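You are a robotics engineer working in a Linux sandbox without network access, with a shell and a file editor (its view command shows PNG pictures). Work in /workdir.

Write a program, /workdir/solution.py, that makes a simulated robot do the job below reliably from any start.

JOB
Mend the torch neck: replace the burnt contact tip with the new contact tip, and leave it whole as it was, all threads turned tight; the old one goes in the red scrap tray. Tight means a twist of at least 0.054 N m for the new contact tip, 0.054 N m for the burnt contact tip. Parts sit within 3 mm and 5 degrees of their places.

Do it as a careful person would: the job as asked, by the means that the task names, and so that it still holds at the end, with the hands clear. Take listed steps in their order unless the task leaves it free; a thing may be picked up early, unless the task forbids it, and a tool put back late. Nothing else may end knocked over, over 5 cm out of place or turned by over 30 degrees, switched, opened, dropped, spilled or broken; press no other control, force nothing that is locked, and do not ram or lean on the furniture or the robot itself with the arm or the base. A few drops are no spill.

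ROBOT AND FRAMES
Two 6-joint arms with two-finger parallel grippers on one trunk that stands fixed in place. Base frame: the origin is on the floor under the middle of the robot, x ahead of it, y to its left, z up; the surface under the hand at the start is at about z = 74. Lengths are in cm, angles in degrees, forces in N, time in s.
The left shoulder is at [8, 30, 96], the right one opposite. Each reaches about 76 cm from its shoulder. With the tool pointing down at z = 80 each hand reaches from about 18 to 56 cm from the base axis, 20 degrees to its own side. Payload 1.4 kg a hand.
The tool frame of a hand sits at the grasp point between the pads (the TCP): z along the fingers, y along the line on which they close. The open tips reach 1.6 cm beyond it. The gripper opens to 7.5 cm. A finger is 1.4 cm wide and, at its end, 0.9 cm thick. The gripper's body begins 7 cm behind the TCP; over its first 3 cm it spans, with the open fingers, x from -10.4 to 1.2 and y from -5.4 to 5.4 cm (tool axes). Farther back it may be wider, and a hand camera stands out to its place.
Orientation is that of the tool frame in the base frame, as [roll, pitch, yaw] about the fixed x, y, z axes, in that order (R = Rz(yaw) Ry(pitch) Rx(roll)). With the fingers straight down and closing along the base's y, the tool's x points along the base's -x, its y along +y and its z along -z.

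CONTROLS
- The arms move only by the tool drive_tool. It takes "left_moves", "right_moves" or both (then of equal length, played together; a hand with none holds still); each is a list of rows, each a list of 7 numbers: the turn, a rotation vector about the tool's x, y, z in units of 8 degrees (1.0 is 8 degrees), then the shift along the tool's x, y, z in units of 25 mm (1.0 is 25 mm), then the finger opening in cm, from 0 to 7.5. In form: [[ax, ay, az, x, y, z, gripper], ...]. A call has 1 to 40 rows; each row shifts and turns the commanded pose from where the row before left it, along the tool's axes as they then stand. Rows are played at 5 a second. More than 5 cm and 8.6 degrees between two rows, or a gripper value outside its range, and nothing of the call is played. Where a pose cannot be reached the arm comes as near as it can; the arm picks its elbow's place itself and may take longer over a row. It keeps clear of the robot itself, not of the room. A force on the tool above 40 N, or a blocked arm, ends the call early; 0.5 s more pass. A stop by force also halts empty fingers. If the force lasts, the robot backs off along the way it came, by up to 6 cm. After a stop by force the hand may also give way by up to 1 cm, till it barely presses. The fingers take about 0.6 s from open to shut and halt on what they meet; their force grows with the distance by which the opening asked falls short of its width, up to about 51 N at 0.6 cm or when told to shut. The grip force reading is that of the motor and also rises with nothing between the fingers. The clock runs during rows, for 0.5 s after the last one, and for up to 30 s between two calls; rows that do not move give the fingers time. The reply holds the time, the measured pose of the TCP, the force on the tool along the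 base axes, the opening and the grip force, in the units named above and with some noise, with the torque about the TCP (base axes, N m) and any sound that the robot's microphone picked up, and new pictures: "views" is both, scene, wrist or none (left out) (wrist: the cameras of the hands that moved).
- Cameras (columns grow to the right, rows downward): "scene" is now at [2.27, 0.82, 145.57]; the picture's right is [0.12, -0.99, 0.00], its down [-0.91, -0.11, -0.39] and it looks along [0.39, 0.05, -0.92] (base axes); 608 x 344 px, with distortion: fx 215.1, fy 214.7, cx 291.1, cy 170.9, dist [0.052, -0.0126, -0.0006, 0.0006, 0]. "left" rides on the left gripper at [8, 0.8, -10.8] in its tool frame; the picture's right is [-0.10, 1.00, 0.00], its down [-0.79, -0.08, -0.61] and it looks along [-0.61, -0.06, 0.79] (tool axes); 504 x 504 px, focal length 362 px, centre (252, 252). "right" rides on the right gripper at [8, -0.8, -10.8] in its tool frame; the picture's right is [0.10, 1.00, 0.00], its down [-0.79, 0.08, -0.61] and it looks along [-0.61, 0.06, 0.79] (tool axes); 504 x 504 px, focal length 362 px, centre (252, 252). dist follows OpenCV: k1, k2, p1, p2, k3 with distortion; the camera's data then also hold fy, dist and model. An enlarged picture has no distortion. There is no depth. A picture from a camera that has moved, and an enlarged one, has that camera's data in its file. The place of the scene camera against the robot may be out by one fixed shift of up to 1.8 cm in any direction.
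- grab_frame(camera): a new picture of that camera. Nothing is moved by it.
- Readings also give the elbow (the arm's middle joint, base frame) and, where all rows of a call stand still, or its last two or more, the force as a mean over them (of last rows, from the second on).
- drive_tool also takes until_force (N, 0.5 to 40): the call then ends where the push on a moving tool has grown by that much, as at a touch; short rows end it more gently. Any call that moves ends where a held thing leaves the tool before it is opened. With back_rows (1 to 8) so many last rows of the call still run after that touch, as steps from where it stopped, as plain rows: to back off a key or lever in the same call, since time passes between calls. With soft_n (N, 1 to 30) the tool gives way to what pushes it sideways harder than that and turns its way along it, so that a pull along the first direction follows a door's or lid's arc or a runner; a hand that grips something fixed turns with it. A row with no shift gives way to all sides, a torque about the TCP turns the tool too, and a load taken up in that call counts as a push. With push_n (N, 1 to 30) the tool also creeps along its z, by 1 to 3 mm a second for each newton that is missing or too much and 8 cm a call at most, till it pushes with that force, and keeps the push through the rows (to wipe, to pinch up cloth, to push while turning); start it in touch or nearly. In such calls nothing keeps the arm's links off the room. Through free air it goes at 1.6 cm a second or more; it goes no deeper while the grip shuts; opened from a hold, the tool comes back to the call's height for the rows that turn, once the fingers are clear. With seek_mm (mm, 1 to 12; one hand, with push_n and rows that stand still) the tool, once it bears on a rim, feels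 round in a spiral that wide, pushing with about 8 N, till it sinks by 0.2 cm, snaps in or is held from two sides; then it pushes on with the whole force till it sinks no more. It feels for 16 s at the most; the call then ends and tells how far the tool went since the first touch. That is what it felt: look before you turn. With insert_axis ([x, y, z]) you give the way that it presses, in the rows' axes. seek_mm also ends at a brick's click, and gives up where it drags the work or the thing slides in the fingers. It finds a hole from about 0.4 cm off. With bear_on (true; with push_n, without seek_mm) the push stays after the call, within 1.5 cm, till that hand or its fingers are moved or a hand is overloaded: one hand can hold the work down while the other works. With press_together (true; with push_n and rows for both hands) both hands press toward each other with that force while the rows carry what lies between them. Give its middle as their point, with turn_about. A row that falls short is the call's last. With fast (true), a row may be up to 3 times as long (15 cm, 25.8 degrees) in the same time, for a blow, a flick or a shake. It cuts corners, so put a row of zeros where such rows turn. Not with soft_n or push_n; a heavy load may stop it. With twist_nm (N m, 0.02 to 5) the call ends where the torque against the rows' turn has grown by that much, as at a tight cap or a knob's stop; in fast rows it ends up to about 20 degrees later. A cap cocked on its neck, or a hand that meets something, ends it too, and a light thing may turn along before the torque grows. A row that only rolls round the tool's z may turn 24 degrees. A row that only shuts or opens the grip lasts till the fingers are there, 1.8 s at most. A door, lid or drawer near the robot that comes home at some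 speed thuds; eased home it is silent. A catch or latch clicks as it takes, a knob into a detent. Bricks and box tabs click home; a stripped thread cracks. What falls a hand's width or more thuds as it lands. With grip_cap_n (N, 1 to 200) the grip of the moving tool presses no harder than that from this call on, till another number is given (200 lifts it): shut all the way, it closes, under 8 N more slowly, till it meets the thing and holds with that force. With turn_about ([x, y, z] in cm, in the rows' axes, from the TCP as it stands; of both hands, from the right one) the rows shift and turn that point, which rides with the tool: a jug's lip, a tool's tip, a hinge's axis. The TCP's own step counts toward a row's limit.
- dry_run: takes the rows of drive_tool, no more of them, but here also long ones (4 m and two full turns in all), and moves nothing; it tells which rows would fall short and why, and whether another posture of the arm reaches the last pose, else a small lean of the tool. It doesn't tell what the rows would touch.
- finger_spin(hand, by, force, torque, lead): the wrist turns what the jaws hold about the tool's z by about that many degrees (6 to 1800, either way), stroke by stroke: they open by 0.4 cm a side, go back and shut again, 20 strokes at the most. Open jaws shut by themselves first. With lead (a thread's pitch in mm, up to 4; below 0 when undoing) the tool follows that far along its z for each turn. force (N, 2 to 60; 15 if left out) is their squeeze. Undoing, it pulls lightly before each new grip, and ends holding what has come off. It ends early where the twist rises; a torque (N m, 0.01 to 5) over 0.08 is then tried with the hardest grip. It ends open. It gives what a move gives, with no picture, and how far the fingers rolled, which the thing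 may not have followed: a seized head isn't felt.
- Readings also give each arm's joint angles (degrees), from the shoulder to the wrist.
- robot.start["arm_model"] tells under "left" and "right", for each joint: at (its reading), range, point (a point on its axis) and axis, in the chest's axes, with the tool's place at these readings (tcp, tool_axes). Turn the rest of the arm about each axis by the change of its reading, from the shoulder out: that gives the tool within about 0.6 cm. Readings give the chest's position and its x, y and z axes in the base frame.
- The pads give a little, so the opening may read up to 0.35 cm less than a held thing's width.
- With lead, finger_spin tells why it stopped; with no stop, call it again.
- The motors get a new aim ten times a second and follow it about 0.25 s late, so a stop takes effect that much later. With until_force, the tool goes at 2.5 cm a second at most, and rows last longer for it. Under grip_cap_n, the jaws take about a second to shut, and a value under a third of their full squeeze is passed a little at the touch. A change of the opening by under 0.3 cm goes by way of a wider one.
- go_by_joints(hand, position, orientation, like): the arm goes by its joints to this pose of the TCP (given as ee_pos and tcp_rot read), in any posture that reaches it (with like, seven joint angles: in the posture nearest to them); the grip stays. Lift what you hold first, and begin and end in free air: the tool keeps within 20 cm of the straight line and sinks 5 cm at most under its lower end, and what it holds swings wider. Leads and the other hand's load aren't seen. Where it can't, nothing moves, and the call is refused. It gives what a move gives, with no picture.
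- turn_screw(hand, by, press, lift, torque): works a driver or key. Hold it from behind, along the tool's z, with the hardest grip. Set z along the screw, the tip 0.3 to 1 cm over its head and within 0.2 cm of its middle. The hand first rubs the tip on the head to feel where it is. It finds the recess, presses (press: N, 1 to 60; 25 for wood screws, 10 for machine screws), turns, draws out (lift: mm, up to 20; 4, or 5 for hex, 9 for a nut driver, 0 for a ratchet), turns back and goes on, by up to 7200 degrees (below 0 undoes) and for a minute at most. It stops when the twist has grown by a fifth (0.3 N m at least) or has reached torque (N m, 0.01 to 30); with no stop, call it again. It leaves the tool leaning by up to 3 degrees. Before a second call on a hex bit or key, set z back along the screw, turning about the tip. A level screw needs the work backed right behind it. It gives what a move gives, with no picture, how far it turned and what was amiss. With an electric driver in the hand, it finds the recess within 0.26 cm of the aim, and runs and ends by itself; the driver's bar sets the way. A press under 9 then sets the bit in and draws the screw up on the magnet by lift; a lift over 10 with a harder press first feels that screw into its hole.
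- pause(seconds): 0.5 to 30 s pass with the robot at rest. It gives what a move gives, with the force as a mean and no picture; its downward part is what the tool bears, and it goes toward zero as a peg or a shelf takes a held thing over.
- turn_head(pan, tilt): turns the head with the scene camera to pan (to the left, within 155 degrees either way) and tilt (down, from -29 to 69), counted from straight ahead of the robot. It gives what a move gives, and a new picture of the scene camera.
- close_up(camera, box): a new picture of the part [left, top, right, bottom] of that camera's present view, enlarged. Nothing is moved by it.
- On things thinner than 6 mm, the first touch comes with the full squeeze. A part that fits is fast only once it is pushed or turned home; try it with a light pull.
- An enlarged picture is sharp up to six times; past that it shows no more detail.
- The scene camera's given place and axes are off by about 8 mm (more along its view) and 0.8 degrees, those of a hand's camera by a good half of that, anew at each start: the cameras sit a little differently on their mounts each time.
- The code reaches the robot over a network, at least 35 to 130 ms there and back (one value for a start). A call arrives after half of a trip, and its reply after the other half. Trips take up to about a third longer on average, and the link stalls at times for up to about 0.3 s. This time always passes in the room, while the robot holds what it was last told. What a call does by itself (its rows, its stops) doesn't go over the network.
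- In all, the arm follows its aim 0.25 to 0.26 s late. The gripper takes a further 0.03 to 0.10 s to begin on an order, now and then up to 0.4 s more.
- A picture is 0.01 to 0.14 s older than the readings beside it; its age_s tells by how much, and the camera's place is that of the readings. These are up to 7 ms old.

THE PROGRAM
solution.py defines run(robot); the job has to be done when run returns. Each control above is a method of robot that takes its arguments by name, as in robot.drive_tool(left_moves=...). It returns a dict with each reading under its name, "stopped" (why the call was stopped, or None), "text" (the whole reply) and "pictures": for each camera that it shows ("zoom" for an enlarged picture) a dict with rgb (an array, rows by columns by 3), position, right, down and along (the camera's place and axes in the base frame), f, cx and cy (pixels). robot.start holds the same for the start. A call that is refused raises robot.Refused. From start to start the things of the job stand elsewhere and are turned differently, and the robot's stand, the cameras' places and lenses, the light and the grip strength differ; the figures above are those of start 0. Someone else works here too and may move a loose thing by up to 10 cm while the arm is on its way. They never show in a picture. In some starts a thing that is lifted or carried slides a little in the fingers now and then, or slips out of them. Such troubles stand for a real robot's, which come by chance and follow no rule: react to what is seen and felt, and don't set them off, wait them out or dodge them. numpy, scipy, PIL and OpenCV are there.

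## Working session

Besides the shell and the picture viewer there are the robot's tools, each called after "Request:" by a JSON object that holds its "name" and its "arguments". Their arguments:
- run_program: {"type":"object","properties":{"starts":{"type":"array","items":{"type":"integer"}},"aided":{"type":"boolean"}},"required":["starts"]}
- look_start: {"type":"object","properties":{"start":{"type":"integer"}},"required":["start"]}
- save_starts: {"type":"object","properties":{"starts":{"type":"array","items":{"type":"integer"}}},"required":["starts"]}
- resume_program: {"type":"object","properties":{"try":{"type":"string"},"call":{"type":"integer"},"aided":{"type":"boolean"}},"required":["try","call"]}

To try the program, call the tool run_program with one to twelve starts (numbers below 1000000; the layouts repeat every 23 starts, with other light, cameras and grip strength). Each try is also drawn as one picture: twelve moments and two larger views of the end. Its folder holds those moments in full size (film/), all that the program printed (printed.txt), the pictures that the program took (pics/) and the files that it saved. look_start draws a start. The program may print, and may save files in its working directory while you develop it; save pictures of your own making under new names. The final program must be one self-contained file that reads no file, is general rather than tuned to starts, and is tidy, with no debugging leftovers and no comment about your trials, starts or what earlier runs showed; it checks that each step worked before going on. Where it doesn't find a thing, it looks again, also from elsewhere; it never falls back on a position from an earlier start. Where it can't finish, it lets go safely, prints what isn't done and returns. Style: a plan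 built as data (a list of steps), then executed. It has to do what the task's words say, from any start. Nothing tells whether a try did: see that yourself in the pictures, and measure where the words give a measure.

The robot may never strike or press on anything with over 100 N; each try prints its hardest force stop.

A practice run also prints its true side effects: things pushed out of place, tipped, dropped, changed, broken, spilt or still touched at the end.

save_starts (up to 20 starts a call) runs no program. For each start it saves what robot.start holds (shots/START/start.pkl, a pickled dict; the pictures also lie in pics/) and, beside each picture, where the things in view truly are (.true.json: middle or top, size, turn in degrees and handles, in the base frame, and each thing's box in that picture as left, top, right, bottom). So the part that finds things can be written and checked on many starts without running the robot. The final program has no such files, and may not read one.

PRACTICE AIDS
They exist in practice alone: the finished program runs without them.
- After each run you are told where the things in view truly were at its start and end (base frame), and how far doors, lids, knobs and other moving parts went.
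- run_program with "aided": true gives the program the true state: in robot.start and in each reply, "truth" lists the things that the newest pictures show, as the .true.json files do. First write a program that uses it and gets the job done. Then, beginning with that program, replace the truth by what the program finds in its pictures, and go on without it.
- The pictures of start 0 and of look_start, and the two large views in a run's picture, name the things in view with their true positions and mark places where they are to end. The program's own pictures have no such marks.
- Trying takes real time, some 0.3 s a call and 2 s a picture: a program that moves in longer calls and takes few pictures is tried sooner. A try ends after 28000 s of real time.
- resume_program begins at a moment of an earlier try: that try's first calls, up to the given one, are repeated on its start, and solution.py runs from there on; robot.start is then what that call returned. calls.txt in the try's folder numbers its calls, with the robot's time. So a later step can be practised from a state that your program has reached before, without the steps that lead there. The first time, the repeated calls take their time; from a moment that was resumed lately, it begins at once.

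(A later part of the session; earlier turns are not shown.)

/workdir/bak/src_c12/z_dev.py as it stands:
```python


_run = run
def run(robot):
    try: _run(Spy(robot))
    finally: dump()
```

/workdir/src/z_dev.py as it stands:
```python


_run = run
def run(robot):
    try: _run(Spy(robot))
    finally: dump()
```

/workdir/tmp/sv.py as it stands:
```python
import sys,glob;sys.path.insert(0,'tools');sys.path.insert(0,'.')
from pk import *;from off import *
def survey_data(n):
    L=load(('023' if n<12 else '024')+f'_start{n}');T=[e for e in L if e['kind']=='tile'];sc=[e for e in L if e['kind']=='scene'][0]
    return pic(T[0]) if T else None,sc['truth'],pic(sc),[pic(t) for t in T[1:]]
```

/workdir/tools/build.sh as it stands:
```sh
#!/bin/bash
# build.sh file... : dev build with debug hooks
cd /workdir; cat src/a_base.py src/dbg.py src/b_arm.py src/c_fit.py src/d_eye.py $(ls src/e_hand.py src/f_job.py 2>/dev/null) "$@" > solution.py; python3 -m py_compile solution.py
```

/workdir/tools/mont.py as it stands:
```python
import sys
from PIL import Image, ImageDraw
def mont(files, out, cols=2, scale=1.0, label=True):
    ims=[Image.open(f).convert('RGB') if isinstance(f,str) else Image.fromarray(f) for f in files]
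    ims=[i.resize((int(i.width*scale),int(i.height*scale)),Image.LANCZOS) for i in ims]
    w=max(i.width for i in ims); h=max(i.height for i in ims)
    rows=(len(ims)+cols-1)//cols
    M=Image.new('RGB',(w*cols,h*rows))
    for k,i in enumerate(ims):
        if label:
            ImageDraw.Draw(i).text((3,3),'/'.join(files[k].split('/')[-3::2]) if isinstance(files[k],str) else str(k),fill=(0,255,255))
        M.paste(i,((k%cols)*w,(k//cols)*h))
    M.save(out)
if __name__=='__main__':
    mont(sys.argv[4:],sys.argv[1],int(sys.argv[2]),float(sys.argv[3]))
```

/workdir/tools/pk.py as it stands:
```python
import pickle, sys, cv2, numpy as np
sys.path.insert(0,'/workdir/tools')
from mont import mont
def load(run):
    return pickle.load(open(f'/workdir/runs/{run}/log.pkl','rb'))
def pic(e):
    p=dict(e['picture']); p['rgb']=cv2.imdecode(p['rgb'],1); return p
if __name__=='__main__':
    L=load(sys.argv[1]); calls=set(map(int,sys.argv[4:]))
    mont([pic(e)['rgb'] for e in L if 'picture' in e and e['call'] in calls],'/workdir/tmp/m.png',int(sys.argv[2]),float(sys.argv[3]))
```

View /workdir/tmp/m.png

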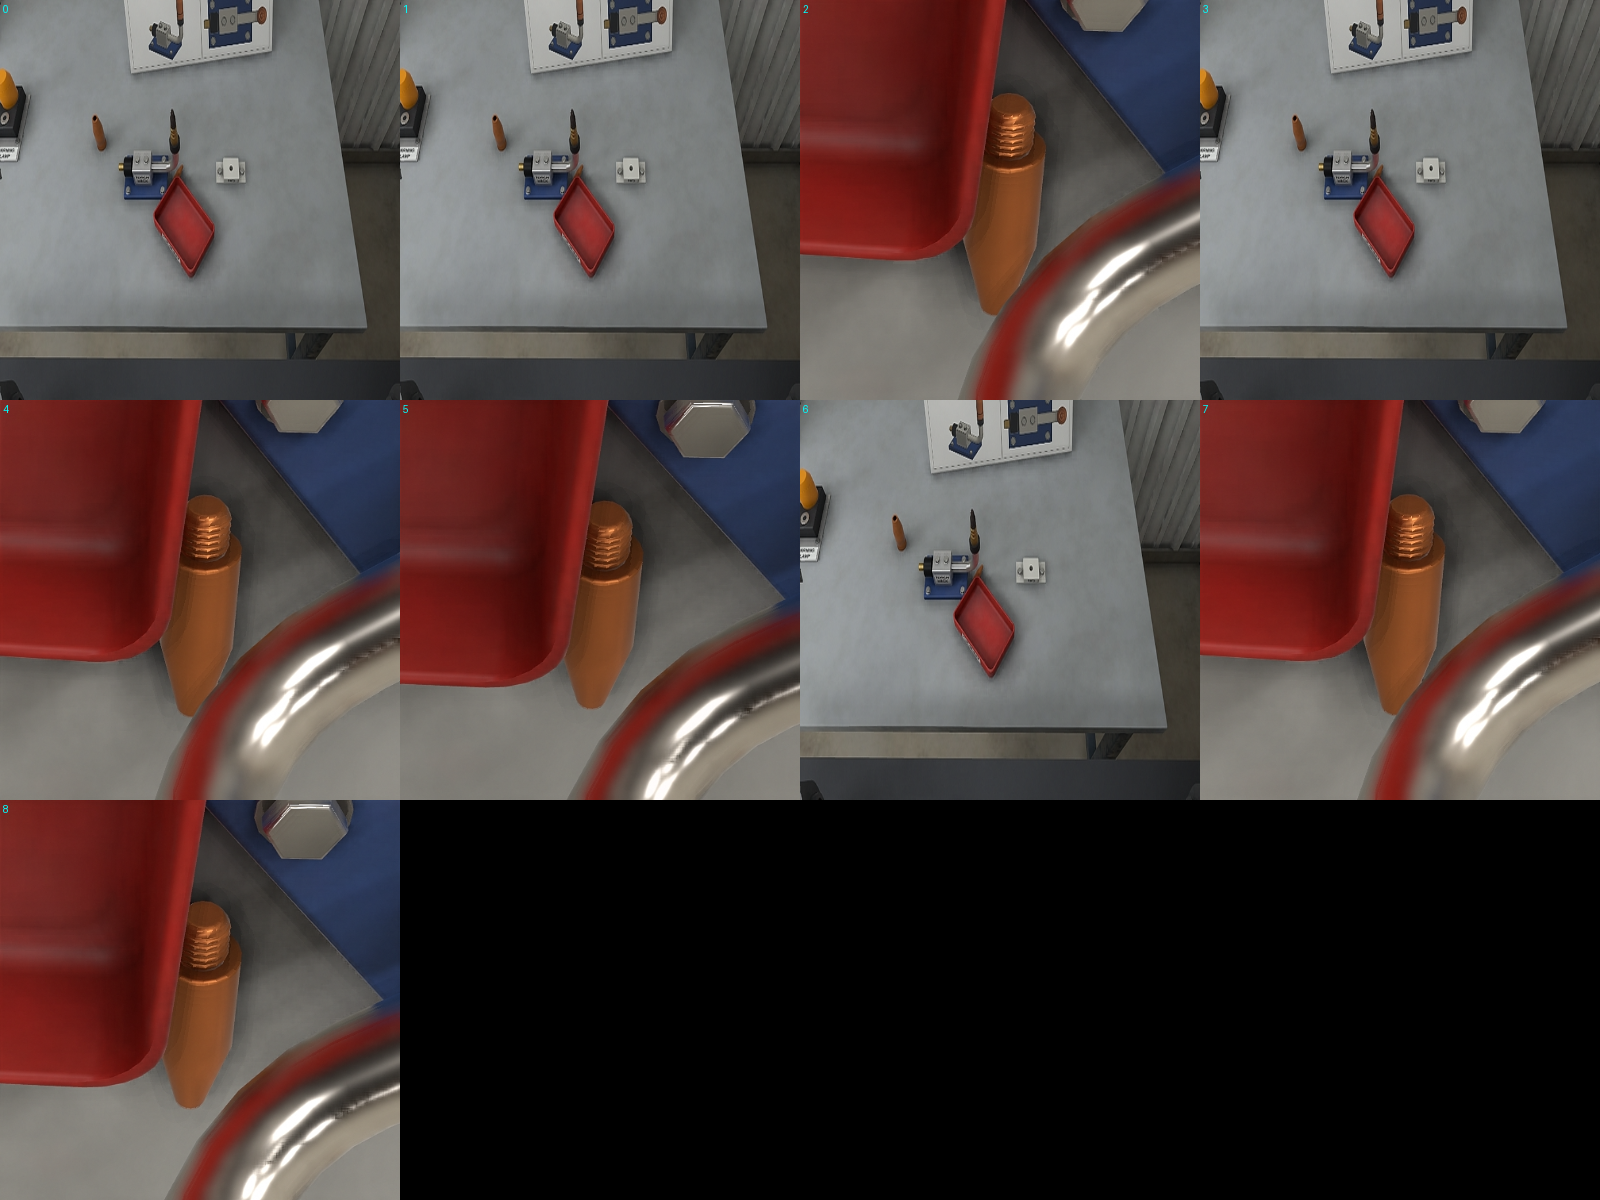

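```bash
cd /workdir && bash tools/build.sh src/z_dev.py && cd tmp && python3 smoke.py 2>&1 | tail -5; python3 mock.py 2>&1 | tail -8; cd .. && sed -i 's/^ATTEMPTS, DROPS, SALT, FAR, WHICH = .*/ATTEMPTS, DROPS, SALT, FAR, WHICH = 14, 5, 1, 9, ["new", "new", "new", "nozzle"]/' src/z_rain.py && bash tools/build.sh src/z_dev.py src/z_rain.py
```

```text
undefined set()
attrs {'tolist', 'T', 'astype'}
unused ['state', 'truth'] []
ok
Not done: calibrate the hand on the neck; take the nozzle off; unscrew the burnt tip; put the burnt tip in the scrap tray; start the new tip in its thread; screw the new tip tight; push the nozzle home
41 calls
Trouble: the new tip is not to be seen
Done: the new tip is tight, the nozzle is on, and the burnt tip is in the scrap tray.
151 calls
dragged to [-7.52 -8.04 -9.81]
dragged to [ 2.44 -5.62 -9.16]
moved to [-7.83 -1.66 -9.89]
```

Request:
{"name": "run_program", "arguments": {"starts": [313,329,315,318,326,334], "aided": true}}

```text
start 313: the program ran to its end; ended at 821 s after 428 calls; force stops 0; side effects: none; picture: runs/061_start313/film.png
truly, at the start (base frame, cm): new contact tip middle [38.1, -5.4, 76.1], turned -173.0 degrees; gas nozzle middle [39.9, 2.0, 87.9], turned -90.0 degrees; red scrap tray top [30.6, 4.4, 74.4], turned -84.0 degrees; blue plug middle [39.8, 55.1, 74.7], turned 0.0 degrees; red scrap tray middle [30.6, 4.4, 75.4], turned 96.0 degrees; leaflet middle [65.9, -5.8, 87.3], turned -92.0 degrees
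truly, at the end (base frame, cm): new contact tip middle [37.1, -3.7, 74.6], turned -149.0 degrees; gas nozzle middle [30.4, 1.3, 75.7], turned -72.0 degrees; burnt contact tip middle [39.9, 2.0, 88.9], turned -90.0 degrees; red scrap tray top [30.2, 4.2, 74.4], turned -86.0 degrees; yellow plug middle [32.0, 55.5, 74.7], turned 0.0 degrees; green plug middle [24.2, 54.7, 74.7], turned 0.0 degrees; black plug middle [28.1, 57.1, 74.7], turned 0.0 degrees; blue plug middle [39.8, 55.1, 74.7], turned 0.0 degrees; red plug middle [35.9, 57.7, 74.7], turned 0.0 degrees; red scrap tray middle [30.2, 4.2, 75.4], turned 94.0 degrees
Trouble: there is no way to grip the nozzle where it is
Trouble: there is no way to grip the nozzle where it is
Trouble: there is no way to grip the nozzle where it is
Trouble: there is no way to grip the nozzle where it is
Trouble: there is no way to grip the nozzle where it is
Trouble: there is no way to grip the nozzle where it is
Trouble: there is no way to grip the nozzle where it is
Trouble: there is no way to grip the nozzle where it is
Trouble: there is no way to grip the nozzle where it is
Trouble: there is no way to grip the nozzle where it is
Trouble: there is no way to grip the nozzle where it is
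Not done: drop

start 329: the program ran to its end; ended at 654 s after 367 calls; force stops 0; side effects: none; picture: runs/061_start329/film.png
truly, at the start (base frame, cm): new contact tip middle [50.1, -2.1, 76.1], turned -72.0 degrees; gas nozzle middle [39.9, -3.0, 87.9], turned -90.0 degrees; red scrap tray top [29.4, 16.0, 74.4], turned 90.0 degrees; red scrap tray middle [29.4, 16.0, 75.4], turned -90.0 degrees; blue plug middle [39.8, 50.1, 74.7], turned 0.0 degrees; leaflet middle [63.2, -3.0, 87.3], turned -89.0 degrees
truly, at the end (base frame, cm): new contact tip middle [42.8, -7.8, 74.6], turned -104.0 degrees; gas nozzle middle [32.5, -11.0, 77.4], turned -92.0 degrees; burnt contact tip middle [39.9, -3.0, 88.9], turned -90.0 degrees; red scrap tray top [29.4, 16.0, 74.4], turned 90.0 degrees; yellow plug middle [32.0, 50.5, 74.7], turned 0.0 degrees; green plug middle [24.2, 49.7, 74.7], turned 0.0 degrees; black plug middle [28.1, 52.1, 74.7], turned 0.0 degrees; blue plug middle [39.8, 50.1, 74.7], turned 0.0 degrees; red plug middle [35.9, 52.7, 74.7], turned 0.0 degrees; red scrap tray middle [29.4, 16.0, 75.4], turned -90.0 degrees
Trouble: there is no way to grip the new tip where it is
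Trouble: there is no way to grip the new tip where it is
Done: the new tip is tight, the nozzle is on, and the burnt tip is in the scrap tray.

start 315: the program ran to its end; ended at 792 s after 349 calls; force stops 0; side effects: tn nozzle was dropped, not set down; picture: runs/061_start315/film.png
truly, at the start (base frame, cm): new contact tip middle [37.4, -17.4, 76.1], turned -164.0 degrees; gas nozzle middle [36.7, -12.7, 87.9], turned -135.0 degrees; red scrap tray top [42.7, 8.2, 74.4], turned 45.0 degrees; leaflet middle [54.5, -41.0, 87.3], turned -129.0 degrees; red scrap tray middle [42.7, 8.2, 75.4], turned -135.0 degrees; green plug middle [62.9, 35.6, 74.7], turned -45.0 degrees; black plug middle [67.3, 34.6, 74.7], turned -45.0 degrees; yellow plug middle [68.9, 30.7, 74.7], turned -45.0 degrees; red plug middle [73.3, 29.5, 74.7], turned -45.0 degrees; blue plug middle [74.2, 24.9, 74.7], turned -45.0 degrees
truly, at the end (base frame, cm): new contact tip middle [37.4, -17.4, 76.1], turned -164.0 degrees; gas nozzle middle [45.6, 10.1, 75.6], turned -6.0 degrees; burnt contact tip middle [36.7, -12.7, 88.9], turned -135.0 degrees; red scrap tray top [42.5, 9.3, 74.4], turned 40.0 degrees; leaflet middle [54.5, -41.0, 87.3], turned -129.0 degrees; red scrap tray middle [42.5, 9.3, 75.4], turned -140.0 degrees; green plug middle [62.9, 35.6, 74.7], turned -45.0 degrees; black plug middle [67.3, 34.6, 74.7], turned -45.0 degrees
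Trouble: the fingers can't be brought round the nozzle
Trouble: there is no way to grip the nozzle where it is
Trouble: there is no way to grip the nozzle where it is
Trouble: there is no way to grip the nozzle where it is
Trouble: there is no way to grip the nozzle where it is
Trouble: there is no way to grip the nozzle where it is
Trouble: there is no way to grip the nozzle where it is
Trouble: there is no way to grip the nozzle where it is
Trouble: there is no way to grip the nozzle where it is
Trouble: there is no way to grip the nozzle where it is
Not done: drop

start 318: the program ran to its end; ended at 1029 s after 564 calls; force stops 0; side effects: tn nozzle is still touched; tn nozzle was dropped, not set down; picture: runs/061_start318/film.png
truly, at the start (base frame, cm): new contact tip middle [45.5, 3.6, 76.1], turned -174.0 degrees; gas nozzle middle [39.9, 7.0, 87.9], turned -90.0 degrees; red scrap tray top [29.4, 26.0, 74.4], turned 90.0 degrees; red scrap tray middle [29.4, 26.0, 75.4], turned -90.0 degrees; leaflet middle [61.8, 7.5, 87.3], turned -82.0 degrees; green plug middle [24.2, 59.7, 74.7], turned 0.0 degrees; black plug middle [28.1, 62.1, 74.7], turned 0.0 degrees
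truly, at the end (base frame, cm): new contact tip middle [47.5, 1.7, 74.6], turned 13.0 degrees; burnt contact tip middle [39.9, 7.0, 88.9], turned -90.0 degrees; red scrap tray top [29.4, 26.0, 74.4], turned 90.0 degrees; red scrap tray middle [29.4, 26.0, 75.4], turned -90.0 degrees; green plug middle [24.2, 59.7, 74.7], turned 0.0 degrees; yellow plug middle [32.0, 60.5, 74.7], turned 0.0 degrees; black plug middle [28.1, 62.1, 74.7], turned 0.0 degrees; blue plug middle [39.8, 60.1, 74.7], turned 0.0 degrees; red plug middle [35.9, 62.7, 74.7], turned 0.0 degrees
Trouble: a place is out of the right arm's reach
Trouble: there is no way to grip the nozzle where it is
Trouble: the nozzle is not to be seen
Trouble: the nozzle is not to be seen
Trouble: the nozzle is not to be seen
Trouble: the nozzle is not to be seen
Trouble: the nozzle is not to be seen
Trouble: the nozzle is not to be seen
Trouble: the nozzle is not to be seen
Not done: drop

start 326: the program ran to its end; ended at 1364 s after 512 calls; force stops 0; side effects: none; picture: runs/061_start326/film.png
truly, at the start (base frame, cm): new contact tip middle [51.0, 7.6, 76.1], turned 132.0 degrees; gas nozzle middle [48.0, 1.3, 87.9], turned -45.0 degrees; red scrap tray top [48.2, -10.9, 74.4], turned 83.0 degrees; leaflet middle [62.7, 32.5, 87.3], turned -35.0 degrees; red scrap tray middle [48.2, -10.9, 75.4], turned -97.0 degrees
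truly, at the end (base frame, cm): new contact tip middle [50.0, -2.8, 74.6], turned -76.0 degrees; gas nozzle middle [41.1, 20.4, 77.4], turned -27.0 degrees; burnt contact tip middle [48.0, 1.3, 88.9], turned -45.0 degrees; red scrap tray top [48.4, -10.8, 74.4], turned 71.0 degrees; leaflet middle [62.7, 32.5, 87.3], turned -35.0 degrees; red scrap tray middle [48.4, -10.8, 75.4], turned -109.0 degrees
Trouble: there is no way to grip the new tip where it is
Trouble: there is no way to grip the new tip where it is
Trouble: there is no way to grip the new tip where it is
Trouble: there is no way to grip the new tip where it is
Trouble: there is no way to grip the new tip where it is
Trouble: there is no way to grip the new tip where it is
Trouble: there is no way to grip the new tip where it is
Trouble: there is no way to grip the new tip where it is
Trouble: there is no way to grip the new tip where it is
Trouble: there is no way to grip the new tip where it is
Trouble: there is no way to grip the new tip where it is
Trouble: there is no way to grip the new tip where it is
Trouble: there is no way to grip the new tip where it is
Not done: drop

start 334: the program ran to its end; ended at 1123 s after 584 calls; force stops 0; side effects: none; picture: runs/061_start334/film.png
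truly, at the start (base frame, cm): gas nozzle middle [39.9, -3.0, 87.9], turned -90.0 degrees; red scrap tray top [30.1, -12.9, 74.4], turned -14.0 degrees; red scrap tray middle [30.1, -12.9, 75.4], turned 166.0 degrees; blue plug middle [39.8, 50.1, 74.7], turned 0.0 degrees; yellow plug middle [32.0, 50.5, 74.7], turned 0.0 degrees; red plug middle [35.9, 52.7, 74.7], turned 0.0 degrees; leaflet middle [65.5, -4.0, 87.3], turned -69.0 degrees
truly, at the end (base frame, cm): new contact tip middle [43.3, -4.6, 74.6], turned 107.0 degrees; gas nozzle middle [47.1, -12.2, 77.4], turned -109.0 degrees; burnt contact tip middle [39.9, -3.0, 88.9], turned -90.0 degrees; red scrap tray top [30.0, -13.2, 74.4], turned -15.0 degrees; yellow plug middle [32.0, 50.5, 74.7], turned 0.0 degrees; green plug middle [24.2, 49.7, 74.7], turned 0.0 degrees; black plug middle [28.1, 52.1, 74.7], turned 0.0 degrees; blue plug middle [39.8, 50.1, 74.7], turned 0.0 degrees; red plug middle [35.9, 52.7, 74.7], turned 0.0 degrees; red scrap tray middle [30.0, -13.2, 75.4], turned 165.0 degrees
Trouble: there is no way to grip the new tip where it is
Trouble: there is no way to grip the new tip where it is
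Trouble: there is no way to grip the new tip where it is
Trouble: there is no way to grip the new tip where it is
Trouble: there is no way to grip the new tip where it is
Trouble: there is no way to grip the new tip where it is
Trouble: there is no way to grip the new tip where it is
Trouble: there is no way to grip the new tip where it is
Trouble: there is no way to grip the new tip where it is
Not done: drop
```

```bash
cd /workdir && python3 - <<'E'
import sys;sys.path[:0]=['/workdir/tools']
from pk import *
out=[]
for s in (313,315,318,326,334):
    L=load(f'061_start{s}')
    ov=[e for e in L if e['kind']=='overview'][-1]
    im=pic(ov)['rgb'];h,w=im.shape[:2]
    out.append(cv2.resize(im,(520,int(520*h/w))))
    seen=[];
    for e in L[::-1]:
        if e['kind']=='sight' and e['call'] not in [x['call'] for x in seen]: seen.append(e)
        if len(seen)==2:break
    out+= [cv2.resize(pic(e)['rgb'],(300,300)) for e in seen]
rows=[]
for i in range(5):
    r=np.zeros((300,1120,3),np.uint8);a=out[3*i][:300];r[:a.shape[0],:520]=a;r[:,520:820]=out[3*i+1];r[:,820:]=out[3*i+2];rows.append(r)
cv2.imwrite('tmp/m.png',np.vstack(rows)[...,::-1])
E
for s in 313 315 318 326 334; do echo "== $s"; grep -n "HOOK\|TROUBLE\|drag" runs/061_start$s/log.txt | cut -c1-200 | head -24; done
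```

```text
== 313
86:HOOK fetched nozzle after 0
91:HOOK dropped at [ 2.47  2.4  16.22]
143:HOOK fetched nozzle after 1
148:HOOK dropped at [-8.82  1.    7.29]
178:HOOK fetched nozzle after 2
184:HOOK dropped at [ 2.7   4.77 12.91]
199:#207 t315 TROUBLE what=there is no way to grip the nozzle where it is
220:#228 t362 TROUBLE what=there is no way to grip the nozzle where it is
241:#249 t410 TROUBLE what=there is no way to grip the nozzle where it is
262:#270 t458 TROUBLE what=there is no way to grip the nozzle where it is
283:#291 t505 TROUBLE what=there is no way to grip the nozzle where it is
303:#309 t547 TROUBLE what=there is no way to grip the nozzle where it is
324:#330 t595 TROUBLE what=there is no way to grip the nozzle where it is
345:#351 t642 TROUBLE what=there is no way to grip the nozzle where it is
366:#372 t690 TROUBLE what=there is no way to grip the nozzle where it is
387:#393 t737 TROUBLE what=there is no way to grip the nozzle where it is
408:#414 t785 TROUBLE what=there is no way to grip the nozzle where it is
== 315
88:HOOK fetched nozzle after 0
92:HOOK dropped at [ 7.34  4.05 10.06]
116:#130 t187 TROUBLE what=the fingers can't be brought round the nozzle
128:#141 t209 TROUBLE what=there is no way to grip the nozzle where it is
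136:#151 t230 drag name=nozzle hand=right middle=[38.04  0.48 75.24] shift=[-3.16 -2.45  0.  ] opening=4.6 z=[ 0.39  0.26 -0.88] y=[-0.55  0.83  0.  ] axis=[0.95 0.31 0.  ]
139:#155 t240 drag_look by=[-0.46 -0.14  0.  ]
163:HOOK fetched nozzle after 1
168:HOOK dropped at [-2.74  6.18 11.59]
191:HOOK fetched nozzle after 2
195:HOOK dropped at [ 2.91 -3.53 16.42]
218:HOOK fetched nozzle after 3
223:HOOK dropped at [ 1.16  2.48 15.4 ]
235:#257 t419 TROUBLE what=there is no way to grip the nozzle where it is
250:#269 t468 TROUBLE what=there is no way to grip the nozzle where it is
265:#281 t516 TROUBLE what=there is no way to grip the nozzle where it is
280:#293 t562 TROUBLE what=there is no way to grip the nozzle where it is
295:#305 t610 TROUBLE what=there is no way to grip the nozzle where it is
310:#317 t657 TROUBLE what=there is no way to grip the nozzle where it is
325:#329 t705 TROUBLE what=there is no way to grip the nozzle where it is
340:#341 t752 TROUBLE what=there is no way to grip the nozzle where it is
== 318
87:HOOK fetched nozzle after 0
92:HOOK dropped at [ 4.48 -5.22  9.03]
116:HOOK fetched nozzle after 1
121:HOOK dropped at [5.55 6.92 9.59]
168:HOOK fetched nozzle after 2
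173:HOOK dropped at [-7.53  2.23  9.99]
196:HOOK fetched nozzle after 3
202:#210 t310 TROUBLE what=a place is out of the right arm's reach
228:HOOK fetched nozzle after 3
234:HOOK dropped at [ 6.65 -5.91 14.45]
249:#257 t390 TROUBLE what=there is no way to grip the nozzle where it is
263:#270 t418 drag name=nozzle hand=left middle=[45.2   8.39 75.24] shift=[-0.31 13.    0.  ] opening=4.3 z=[-0.3  -0.14 -0.94] y=[-0.87  0.44  0.21] axis=[-0.32 -0.95 -0.  ]
266:#274 t435 drag_look by=[-0.08 -0.02  0.  ]
289:HOOK fetched nozzle after 4
294:HOOK dropped at [ 3.16  4.4  13.61]
314:#347 t580 TROUBLE what=the nozzle is not to be seen
335:#382 t652 TROUBLE what=the nozzle is not to be seen
356:#417 t725 TROUBLE what=the nozzle is not to be seen
377:#452 t798 TROUBLE what=the nozzle is not to be seen
398:#487 t870 TROUBLE what=the nozzle is not to be seen
419:#522 t943 TROUBLE what=the nozzle is not to be seen
440:#557 t1016 TROUBLE what=the nozzle is not to be seen
== 326
83:HOOK fetched new tip after 0
88:HOOK dropped at [-2.99  4.65  8.84]
100:#106 t168 TROUBLE what=there is no way to grip the new tip where it is
108:#116 t188 drag name=new tip hand=right middle=[46.11 -2.65 74.59] shift=[3.82 1.19 0.  ] opening=0 z=[ 0.59  0.26 -0.77] y=[-0.7  -0.32 -0.64] axis=[-0.95 -0.3   0.01]
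149:#169 t293 TROUBLE what=there is no way to grip the new tip where it is
164:#184 t341 TROUBLE what=there is no way to grip the new tip where it is
172:#194 t361 drag name=new tip hand=right middle=[48.39 -2.13 74.59] shift=[12.92  1.48  0.  ] opening=0 z=[ 0.37  0.49 -0.79] y=[-0.21  0.87  0.44] axis=[-0.89 -0.45  0.02]
175:#198 t376 drag_look by=[-0.18  0.41  0.  ]
193:#223 t438 TROUBLE what=there is no way to grip the new tip where it is
207:#239 t477 drag name=new tip hand=right middle=[50.55 -2.56 74.59] shift=[-3.73  1.45  0.  ] opening=0 z=[ 0.2   0.58 -0.79] y=[-0.47  0.76  0.44] axis=[-0.95 -0.32  0.03]
220:#260 t543 TROUBLE what=there is no way to grip the new tip where it is
246:#297 t656 TROUBLE what=there is no way to grip the new tip where it is
261:#320 t736 TROUBLE what=there is no way to grip the new tip where it is
287:#357 t848 TROUBLE what=there is no way to grip the new tip where it is
324:#408 t989 TROUBLE what=there is no way to grip the new tip where it is
339:#428 t1062 TROUBLE what=there is no way to grip the new tip where it is
355:#451 t1140 TROUBLE what=there is no way to grip the new tip where it is
370:#474 t1219 TROUBLE what=there is no way to grip the new tip where it is
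385:#497 t1300 TROUBLE what=there is no way to grip the new tip where it is
== 334
88:HOOK fetched new tip after 0
92:HOOK dropped at [-4.03 -0.4  14.65]
104:#111 t161 TROUBLE what=there is no way to grip the new tip where it is
112:#118 t174 drag name=new tip hand=right middle=[36.69 -7.34 74.59] shift=[-2.19  3.34  0.  ] opening=0 z=[ 0.48  0.14 -0.87] y=[0.61 0.66 0.44] axis=[-1.   -0.06  0.03]
115:#122 t192 drag_look by=[-0.12  0.19  0.  ]
132:#144 t236 TROUBLE what=there is no way to grip the new tip where it is
146:#160 t267 drag name=new tip hand=right middle=[36.02 -7.28 74.59] shift=[-6.57  2.42  0.  ] opening=3.0 z=[ 0.24  0.6  -0.77] y=[-0.93  0.37  0.  ] axis=[-0.5  -0.86  0.02]
168:#182 t315 TROUBLE what=there is no way to grip the new tip where it is
176:#189 t329 drag name=new tip hand=right middle=[37.3  -7.45 74.59] shift=[-3.16  2.45  0.  ] opening=0 z=[ 0.49  0.36 -0.79] y=[0.05 0.9  0.44] axis=[-0.92 -0.38  0.05]
180:#193 t342 drag_look by=[-0.02  0.1   0.  ]
195:#206 t370 TROUBLE what=there is no way to grip the new tip where it is
210:#219 t396 drag name=new tip hand=right middle=[36.98 -8.01 74.59] shift=[-6.49  2.63  0.  ] opening=3.5 z=[ 0.15  0.62 -0.77] y=[-0.97  0.24  0.  ] axis=[ 0.14 -0.99 -0.  ]
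242:HOOK fetched new tip after 1
247:HOOK dropped at [ 2.64  2.49 16.12]
259:#273 t504 TROUBLE what=there is no way to grip the new tip where it is
267:#280 t518 drag name=new tip hand=left middle=[33.6  -2.61 74.59] shift=[-2.33  6.6   0.  ] opening=3.9 z=[ 0.  0. -1.] y=[ 0.65 -0.76  0.  ] axis=[-0.99 -0.16  0.02]
300:#323 t581 drag_look by=[ 0.09 -0.33  0.  ]
312:#337 t614 TROUBLE what=there is no way to grip the new tip where it is
320:#344 t629 drag name=new tip hand=left middle=[31.55  3.33 74.59] shift=[-1.15  6.9   0.  ] opening=3.0 z=[-0.22 -0.13 -0.97] y=[ 0.52 -0.86  0.  ] axis=[-0.77 -0.64  0.  ]
324:#348 t642 drag_look by=[-0.27 -0.13  0.  ]
348:HOOK fetched new tip after 2
353:HOOK dropped at [-3.5  -5.28 12.75]
372:#419 t793 TROUBLE what=there is no way to grip the new tip where it is
392:#449 t856 drag name=new tip hand=right middle=[47.96 -8.45 74.59] shift=[4.   0.09 0.  ] opening=5.1 z=[ 0.17  0.19 -0.97] y=[-0.74  0.67  0.  ] axis=[ 1.    0.02 -0.01]
```

View /workdir/tmp/m.png

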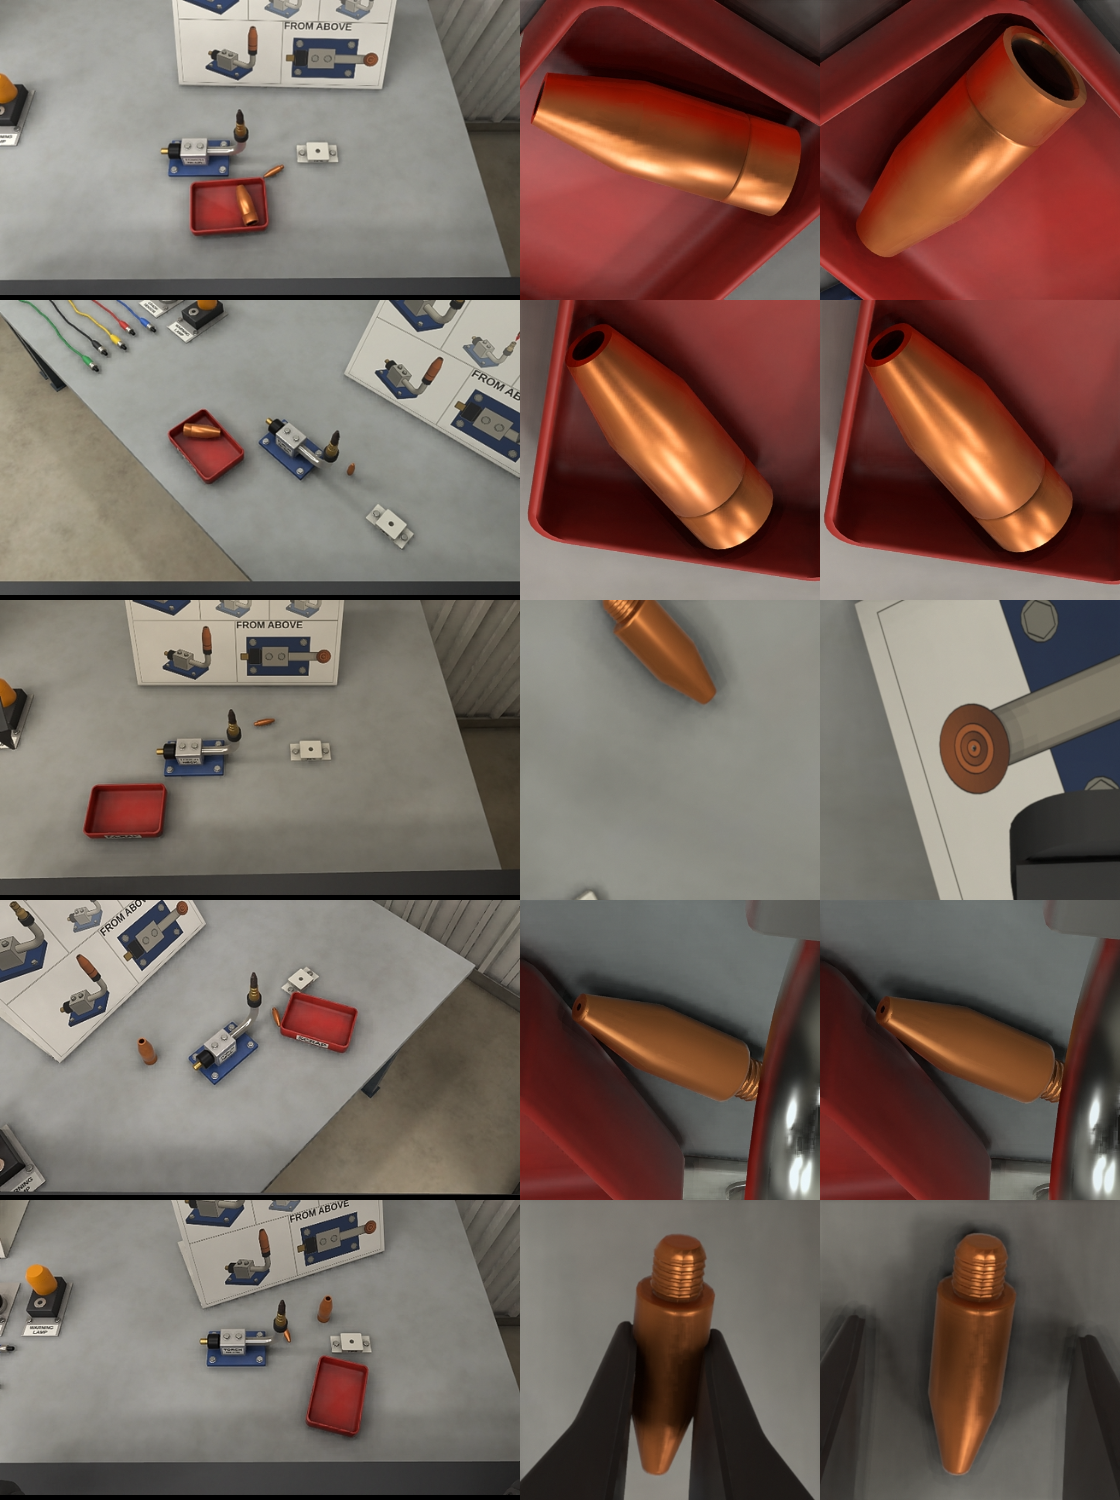

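```bash
cd /workdir && cat tmp/w1.py tmp/w5.py; nproc; sed -n 290,300p runs/061_start318/log.txt | cut -c1-200; sed -n 196,212p runs/061_start318/log.txt | cut -c1-220
```

```text
import sys;sys.path[:0]=['/workdir/tmp','/workdir/tools','/workdir']
import json,time
from off import *
import solution as S
from solution import *
def filepic(f):
    p=json.load(open(f+'.json'));p['rgb']=cv2.imread(f+'.png')[...,::-1].copy()
    return dict(p,camera=camera_pose(p),cast=colour_cast(p['rgb']))
def scene332():
    J=Job(fake(332%23));B=J.bench;d='/workdir/runs/059_start332/pics/'
    p0,p1=filepic(d+'007_zoom'),filepic(d+'454_zoom')
    B.find_neck(p0);B.find_leaflet(p1);B.find_tray(p1);J.picture=p1;J.hand=J.hands[1]
    off=B.neck-[43.8,-12.7,84.4]
    for h in J.hands:h.errors[15:]=off
    ax=heading(102+90)
    B.nozzle.place=Sighting(np.array([35.4,-11.5,74])+off,UP)
    return J,B,off
if __name__=='__main__':
    J,B,off=scene332();print(B.neck,off,yaw_of(B.fixture[:3,0]),B.leaflet)
    for yaw in (12,192,102,282):
        ax=heading(yaw);B.new.place=Sighting(np.array([47.9,-14.2,74.6])+off-2.1*ax,ax)
        print(yaw,apply(np.linalg.inv(B.fixture),B.new.middle()),apply(np.linalg.inv(B.leaflet),B.new.middle()),B.distances(np.array([B.new.place.at(h) for h in (0,1,2,3,4.2)]),[B.new]))
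# multi-step recovery with a crude planar model of pushing
import sys,os;sys.path.insert(0,'/workdir/tmp/'+os.environ['BUILD'])
import solution
from cov4 import *
import pickle
def push(B,part,finger,shift):
    L,r=part.shape.length,part.shape.radius
    c=part.place.at(L/2)[:2].copy();th=math.atan2(part.place.axis[1],part.place.axis[0]);z=part.place.at(L/2)[2]
    def hit(p,n,d):
        nonlocal c,th
        a=np.array([math.cos(th),math.sin(th)]);M=2.5*np.eye(2)-1.5*np.outer(a,a);k=18/L**2
        x=(p-c)[0]*n[1]-(p-c)[1]*n[0];lam=d/(n@M@n+k*x*x);c=c+lam*M@n;th+=lam*k*x
    w=unit(shift[:2]);S=np.linspace(-L/2+r,L/2-r,5)
    for s in np.arange(0,np.linalg.norm(shift),0.05):
        f=finger[:2]+s*w
        a=np.array([math.cos(th),math.sin(th)]);p=c+a*np.clip((f-c)@a,S[0],S[-1]);d=0.85+r-np.linalg.norm(p-f)
        if d>0:
            n=unit(p-f);t=w-n*(w@n);lim=0.55*max(w@n,0)
            m=unit(n*max(w@n,1e-3)+t*min(1,lim/max(np.linalg.norm(t),1e-9)));hit(p,m,min(d/max(m@n,.5),.2))
        a=np.array([math.cos(th),math.sin(th)]);P=np.c_[c+S[:,None]*a,np.full(5,z)]
        D=B.distances(np.vstack([P,P+[.02,0,0],P+[0,.02,0]]),[part]).reshape(3,5);j=D[0].argmin()
        if D[0,j]<r*.9:
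            g=np.array([D[1,j]-D[0,j],D[2,j]-D[0,j]])
            if np.linalg.norm(g)>1e-3: hit(P[j,:2],unit(g),min(r*.9-D[0,j],.2))
    ax=heading(math.degrees(th));return Sighting(np.r_[c,z]-ax*L/2,ax)
def solve_case(J,B,part):
    t=time.time();steps=[]
    for _ in range(5):
        if J.choose_grip(part) is not None: return 'ok',steps,round(time.time()-t)
        w=J.choose_drag(part)
        if w is None: return 'none',steps,round(time.time()-t)
        h,tool,o,sh=w;m0=part.middle()
        if o:
            if abs(tool[:3,1]@part.place.axis)<.95:
                ax=unit(np.cross(tool[:3,1],UP));ax*=np.sign(ax@part.place.axis);part.place=Sighting(m0-ax*part.shape.middle,ax)
            part.place=part.place.moved(shifted(np.eye(4),sh))
        else: part.place=push(B,part,apply(tool,[0,0,1.3]),sh)
        steps.append(('pinch' if o else 'push%d'%angle(sh,unit(np.r_[w[3][:2],0]) if False else A0(part,J)),round(np.linalg.norm(sh)),round(np.linalg.norm(part.middle()-m0),1)) if False else ('pinch' if o else 'push',round(np.linalg.norm(sh)),round(float(np.linalg.norm(part.middle()-m0)),1)))
    return ('ok' if J.choose_grip(part) else 'tired'),steps,round(time.time()-t)
def one(a):
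    J,B,part,loc=mk(a);return (a,loc,*solve_case(J,B,part))
if __name__=='__main__':
    base=pickle.load(open('w3.pkl','rb'));A=[r[0] for r in base if r[2] not in ('grip','pinch')]
    if len(sys.argv)>2: A=[r[0] for r in pickle.load(open(sys.argv[2],'rb')) if r[2]!='ok']
    R=[]
    for r in mp.Pool(2).imap(one,A,1):
        R.append(r);pickle.dump(R,open(sys.argv[1],'wb'))
    print('finished',len(R))
2
#307   TRUE gas nozzle [35.3, 9.9, 88.6] tilt 96 yaw -171.0
#307 t500 arrived off=0.33
#308   TRUE gas nozzle [5.3, 10.7, 15.2] tilt 90 yaw 105.0
#308 !! drive_tool None ['heard: thud']
HOOK dropped at [ 3.16  4.4  13.61]
#318 t520 arrived off=0.21
#319 t520 overview
#319 t520 tray tray=[28.75 23.5  90.  ] score=0.8466413021087646
#319 t520 survey name=nozzle likely=[(array([ 61.82, -12.99,  74.  ]), array([0., 0., 1.]), np.float64(0.5))]
#319 t520 survey name=new tip likely=[(array([47.52, -2.37, 74.59]), array([-0.21,  0.98,  0.  ]), np.float64(0.81)), (array([ 62.71, -13.2 ,  74.  ]), array([0., 0., 1.]), np.float64(0.62))]
#319 t520 STEP name=drop
HOOK fetched nozzle after 3
#209   TRUE gas nozzle [43.1, 2.3, 90.6] tilt 56 yaw -170.0
#209 t308 arrived off=0.78
#210   TRUE new contact tip [47.5, 1.7, 74.6] tilt 90 yaw 13.0
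#210   TRUE gas nozzle [52.2, 8.4, 75.3] tilt 90 yaw 149.0
#210 !! drive_tool None ['heard: thud']
#210 t310 TROUBLE what=a place is out of the right arm's reach
#211   TRUE gas nozzle [51.5, 8.8, 75.3] tilt 90 yaw -31.0
#216 t323 arrived off=0.32
#217 t323 overview
#217 t323 tray tray=[28.75 23.5  90.  ] score=0.8451849222183228
#217 t323 survey name=nozzle likely=[(array([52.83,  9.81, 75.24]), array([-0.5 , -0.87,  0.  ]), np.float64(0.83))]
#217 t323 survey name=new tip likely=[(array([46.66,  1.62, 74.59]), array([ 0.21, -0.98,  0.  ]), np.float64(0.8))]
#217 t323 STEP name=drop
#218 t323 overview
#218 t323 tray tray=[28.75 23.5  90.  ] score=0.847877562046051
#218 t323 survey name=nozzle likely=[(array([52.83,  9.82, 75.24]), array([-0.5 , -0.87,  0.  ]), np.float64(0.83))]
```

```bash
cd /workdir/tmp && cat cov4.py w3.py; ls -lt *.pkl | head; python3 - <<'E'
import pickle,collections,glob
b=pickle.load(open('w3.pkl','rb'));print(len(b),collections.Counter(r[2] for r in b));print(b[0])
for f in sorted(glob.glob('w5*.pkl')):
    R=pickle.load(open(f,'rb'));print(f,len(R),collections.Counter(r[2] for r in R))
E
```

```text
import sys;sys.path[:0]=['/workdir/tmp','/workdir/tools','/workdir']
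from g1 import *
import multiprocessing as mp, solution as S
def mk(a):
    n,kind,which,k=a;rng=np.random.default_rng([n,kind,which,k]);J,B=mkjob(n)
    B.bare=lambda p:np.full(MAP_CELLS,9.0);S.brink=lambda b:np.zeros(MAP_CELLS)
    part=B.nozzle if which else B.burnt
    if part is B.nozzle: B.new.place=Sighting(B.neck+2.4*UP,UP)
    r=part.shape.radius
    while True:
        if kind==2:
            c=B.neck*[1,1,0]+heading(rng.uniform(0,360))*8*math.sqrt(rng.uniform())+UP*(74+r);ax=heading(rng.uniform(0,360))
        else:
            frame,cx,hx,hy=(B.tray,0,6.5,4.5) if kind==0 else (B.fixture,8,5.7,3.8)
            side=rng.integers(4);gap=r+rng.uniform(0,1)**2*2.5;t=rng.uniform(-1,1)
            loc=[(cx+hx+gap,t*hy),(cx-hx-gap,t*hy),(cx+t*hx,hy+gap),(cx+t*hx,-hy-gap)][side]
            c=apply(frame,[*loc,r]);ax=heading(yaw_of(frame[:3,0])+(90 if side<2 else 0)+rng.normal(0,12)+180*rng.integers(2))
            if np.linalg.norm((c-B.neck)[:2])>24: continue
        P=Sighting(c-ax*part.shape.middle,ax)
        if B.distances(np.array([P.at(h) for h in np.linspace(0,part.shape.length,8)])).min()>r*.9 and not B.in_tray(c):break
    part.place=P
    return J,B,part,(apply(np.linalg.inv(B.fixture),part.middle())[:2].round(1).tolist(),round(wrapped(yaw_of(P.axis)-yaw_of(B.fixture[:3,0]))))
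def one(a):
    J,B,part,loc=mk(a);t=time.time()
    if J.choose_grip(part) is not None: return a,loc,'grip',time.time()-t
    w=J.choose_drag(part)
    if w is None: return a,loc,'none',time.time()-t
    return a,loc,'ends' if abs(w[1][:3,1]@part.place.axis)>.95 else 'drag',time.time()-t
if __name__=='__main__':
    R=mp.Pool().map(one,[(n,kind,which,k) for n in range(23) for kind in range(3) for which in range(2) for k in range(2)],1)
    for which in range(2):
        for kind in range(3):
            print(['tip','nozzle'][which],['tray','plate','neck'][kind],dict(collections.Counter(r[2] for r in R if r[0][1:3]==(kind,which))))
    print('longest',max(r[3] for r in R));print([(r[0],r[1]) for r in R if r[2]=='none'])
import sys;sys.path.insert(0,'/workdir/tmp/base')
import solution
from cov4 import *
import pickle
def one(a):
    J,B,part,loc=mk(a);t=time.time()
    if J.choose_grip(part) is not None: return a,loc,'grip',time.time()-t
    place=part.place;w=J.choose_drag(part)
    if w is None: return a,loc,'none',time.time()-t
    part.place=place.moved(shifted(np.eye(4),w[3]))
    return a,loc,('pinch' if w[2] else 'push')+('' if J.choose_grip(part) else '_bad'),time.time()-t
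if __name__=='__main__':
    print(solution.__file__,flush=True)
    A=[(n,kind,which,k) for k in range(4) for n in range(23) for kind in range(3) for which in range(2) if kind==2 or k<2]
    R=[]
    for r in mp.Pool(2).imap(one,A,1):
        R.append(r);pickle.dump(R,open('w3.pkl','wb'))
    print('finished')
-rw-r--r-- 1 agent agent  1281955 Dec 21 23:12 log.pkl
-rw-r--r-- 1 agent agent    12294 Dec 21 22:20 w5a.pkl
-rw-r--r-- 1 agent agent    21695 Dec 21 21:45 w3.pkl
-rw-r--r-- 1 agent agent    48638 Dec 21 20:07 op.pkl
-rw-r--r-- 1 agent agent    25593 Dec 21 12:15 cov.pkl
-rw-r--r-- 1 agent agent    56080 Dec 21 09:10 fing.pkl
-rw-r--r-- 1 agent agent 38627168 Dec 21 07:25 fits8.pkl
368 Counter({'pinch': 151, 'grip': 68, 'pinch_bad': 54, 'none': 48, 'push_bad': 35, 'push': 12})
((0, 0, 0, 0), ([9.8, 9.5], 101), 'pinch', 1.5649409294128418)
w5a.pkl 149 Counter({'ok': 108, 'none': 34, 'tired': 7})
```

```bash
cd /workdir/tmp && python3 - <<'E'
import pickle,collections
R=pickle.load(open('w5a.pkl','rb'))
for r in R:
    if r[2]!='ok': print(['tray','plate','neck'][r[0][1]],['tip','nozzle'][r[0][2]],r[0][0],r[1],r[2],r[3])
E
cat g1.py | head -40
```

```text
plate tip 0 ([11.4, 5.2], 168) none []
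tray tip 1 ([11.5, 7.6], -83) none []
tray tip 2 ([18.2, 4.3], 176) none []
plate tip 2 ([-0.1, -2.2], -67) tired [('push', 4, 1.9), ('push', 4, 0.2), ('push', 4, 0.2), ('push', 4, 0.2), ('push', 4, 1.4)]
plate tip 4 ([1.2, -2.7], -84) none []
tray tip 6 ([17.3, 4.9], 17) none [('push', 4, 1.5), ('push', 4, 0.2)]
tray tip 7 ([15.4, 17.6], -11) tired [('push', 4, 1.2), ('push', 4, 0.8), ('push', 4, 0.8), ('push', 7, 1.2), ('push', 7, 0.3)]
plate tip 7 ([13.6, 5.0], 7) none []
neck tip 8 ([0.3, 3.6], 44) none [('push', 4, 2.1), ('push', 4, 1.0)]
plate tip 9 ([-0.1, 2.8], 74) none []
tray nozzle 13 ([19.1, 4.5], -4) tired [('push', 4, 2.3), ('push', 4, 2.2), ('push', 4, 2.2), ('push', 4, 2.5), ('push', 4, 2.3)]
plate tip 20 ([11.8, 5.4], 172) none []
plate tip 0 ([9.6, 4.5], -5) none [('push', 4, 2.9)]
neck tip 0 ([-0.6, -4.9], 151) none []
plate tip 3 ([1.6, -2.7], 92) tired [('push', 4, 0.4), ('push', 4, 0.3), ('push', 4, 0.3), ('push', 4, 0.2), ('push', 4, 0.2)]
plate tip 4 ([1.4, -2.5], 108) none []
neck tip 4 ([-0.5, -5.0], 46) tired [('push', 4, 0.2), ('push', 4, 0.3), ('push', 4, 0.2), ('push', 4, 0.2), ('push', 4, 0.2)]
tray nozzle 6 ([19.2, 3.4], 9) none []
plate tip 6 ([1.7, -3.4], -90) tired [('push', 4, 1.0), ('push', 4, 1.8), ('push', 4, 0.5), ('push', 13, 0.7), ('push', 4, 0.4)]
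tray tip 7 ([16.6, 5.1], 1) none [('push', 4, 3.0)]
plate tip 7 ([9.8, 4.5], -2) none [('push', 4, 2.8)]
tray tip 8 ([13.4, 4.7], 169) none []
tray tip 11 ([16.3, 4.8], 169) none [('push', 4, 3.0)]
tray nozzle 11 ([11.1, 10.0], -87) none []
tray tip 12 ([-10.9, 17.7], 172) none []
tray nozzle 13 ([18.6, 3.8], -175) none []
tray tip 14 ([-1.9, 2.4], -153) none []
tray tip 17 ([15.6, 16.1], 5) none []
plate tip 17 ([0.2, -2.4], 93) none []
tray tip 18 ([11.0, 7.1], -77) none []
tray tip 19 ([15.2, 15.6], 180) none []
plate tip 19 ([1.6, -2.2], 95) none []
tray tip 20 ([20.0, 5.4], -1) none [('push', 4, 2.9), ('push', 4, 3.0)]
plate tip 20 ([1.5, 1.4], -88) tired [('push', 10, 1.7), ('push', 10, 0.3), ('push', 10, 0.3), ('push', 10, 0.3), ('push', 10, 0.8)]
tray tip 21 ([11.5, 8.3], 94) none []
tray tip 22 ([-2.5, -0.2], 16) none []
neck tip 22 ([-0.7, 1.3], 20) none []
neck tip 4 ([-6.4, 0.1], 56) none [('push', 4, 1.7)]
neck tip 17 ([-0.8, -0.7], 45) none [('push', 4, 1.1), ('push', 4, 0.2), ('push', 4, 0.2)]
neck tip 4 ([-0.4, 1.9], -84) none [('push', 4, 2.0)]
neck tip 17 ([-0.2, -4.9], 175) none []
import sys;sys.path.insert(0,'/workdir/tmp')
from sv import *
from solution import *
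import time
TIPS={3:(62.4,7.8),5:(31,-12)}
def mkjob(n):
    J=Job(fake(n));B=J.bench;T=things(n)
    B.neck=np.r_[T['gas nozzle']['centre'][:2],84.4];B.fixture=flat_pose(B.neck,T['gas nozzle']['yaw']+180)
    B.tray=flat_pose(T['red scrap tray']['centre'],T['red scrap tray']['yaw'])
    L=T.get('leaflet',dict(centre=[75.2,1,0],yaw=-84));y=L['yaw']+90
    R=turn(UP*math.radians(y))@turn([0,-math.radians(54),0]);B.leaflet=pose(R,np.r_[L['centre'][:2],74]-9.65*heading(y)+R@[2.8,-8.7,0])
    tip=np.r_[T['new contact tip']['centre'][:2] if 'new contact tip' in T else TIPS[n],74]
    B.new.place=Sighting(tip,UP)
    others=[B.tray[:3,3],tip]
    J.hand=min(J.hands,key=lambda hand:max(hand.reach(B.neck)+12,*map(hand.reach,others)));J.hand.calibrated=True
    return J,B
if __name__=='__main__':
  for n in range(23):
    J,B=mkjob(n);t0=time.time();h=J.hand
    B.nozzle.place=Sighting(B.neck,UP);J.choose_grip(B.nozzle);g0=LOG[-1];B.nozzle.place=None
    t1=time.time()
    hh,yaw,lean=J.choose_grip(B.new);g=LOG[-1];t2=time.time()
    hold=B.new.place.moved(np.linalg.inv(grip_pose(B.new,yaw,lean)));y=np.array(J.yaws_at_neck(hh,B.new,hold))-hh.bearing(B.neck)
    room=min(hh.room(backed(grip_pose(B.new,yaw,lean),b),3.4,[B.new]) for b in (0,2,4,6,8))
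    h.part=B.burnt;h.hold=Sighting(HELD+1.5*np.array([.26,0,.966]),-np.array([.26,0,.966]));h.opening=1.1
    w=h.way_down(B.tray[:3,3]+.4*UP,[15,22,30,38,45,52],8)
    print(n,h.side,'noz',g0['yaw'],g0['lean'],'tip',g['hand'],g['yaw'],g['lean'],g['cost'],'room %.1f'%room,y.round(),'tray',w and (round(w[0]-h.bearing(B.tray[:3,3])),w[1]),'%.1f %.1f'%(t1-t0,t2-t1))
```

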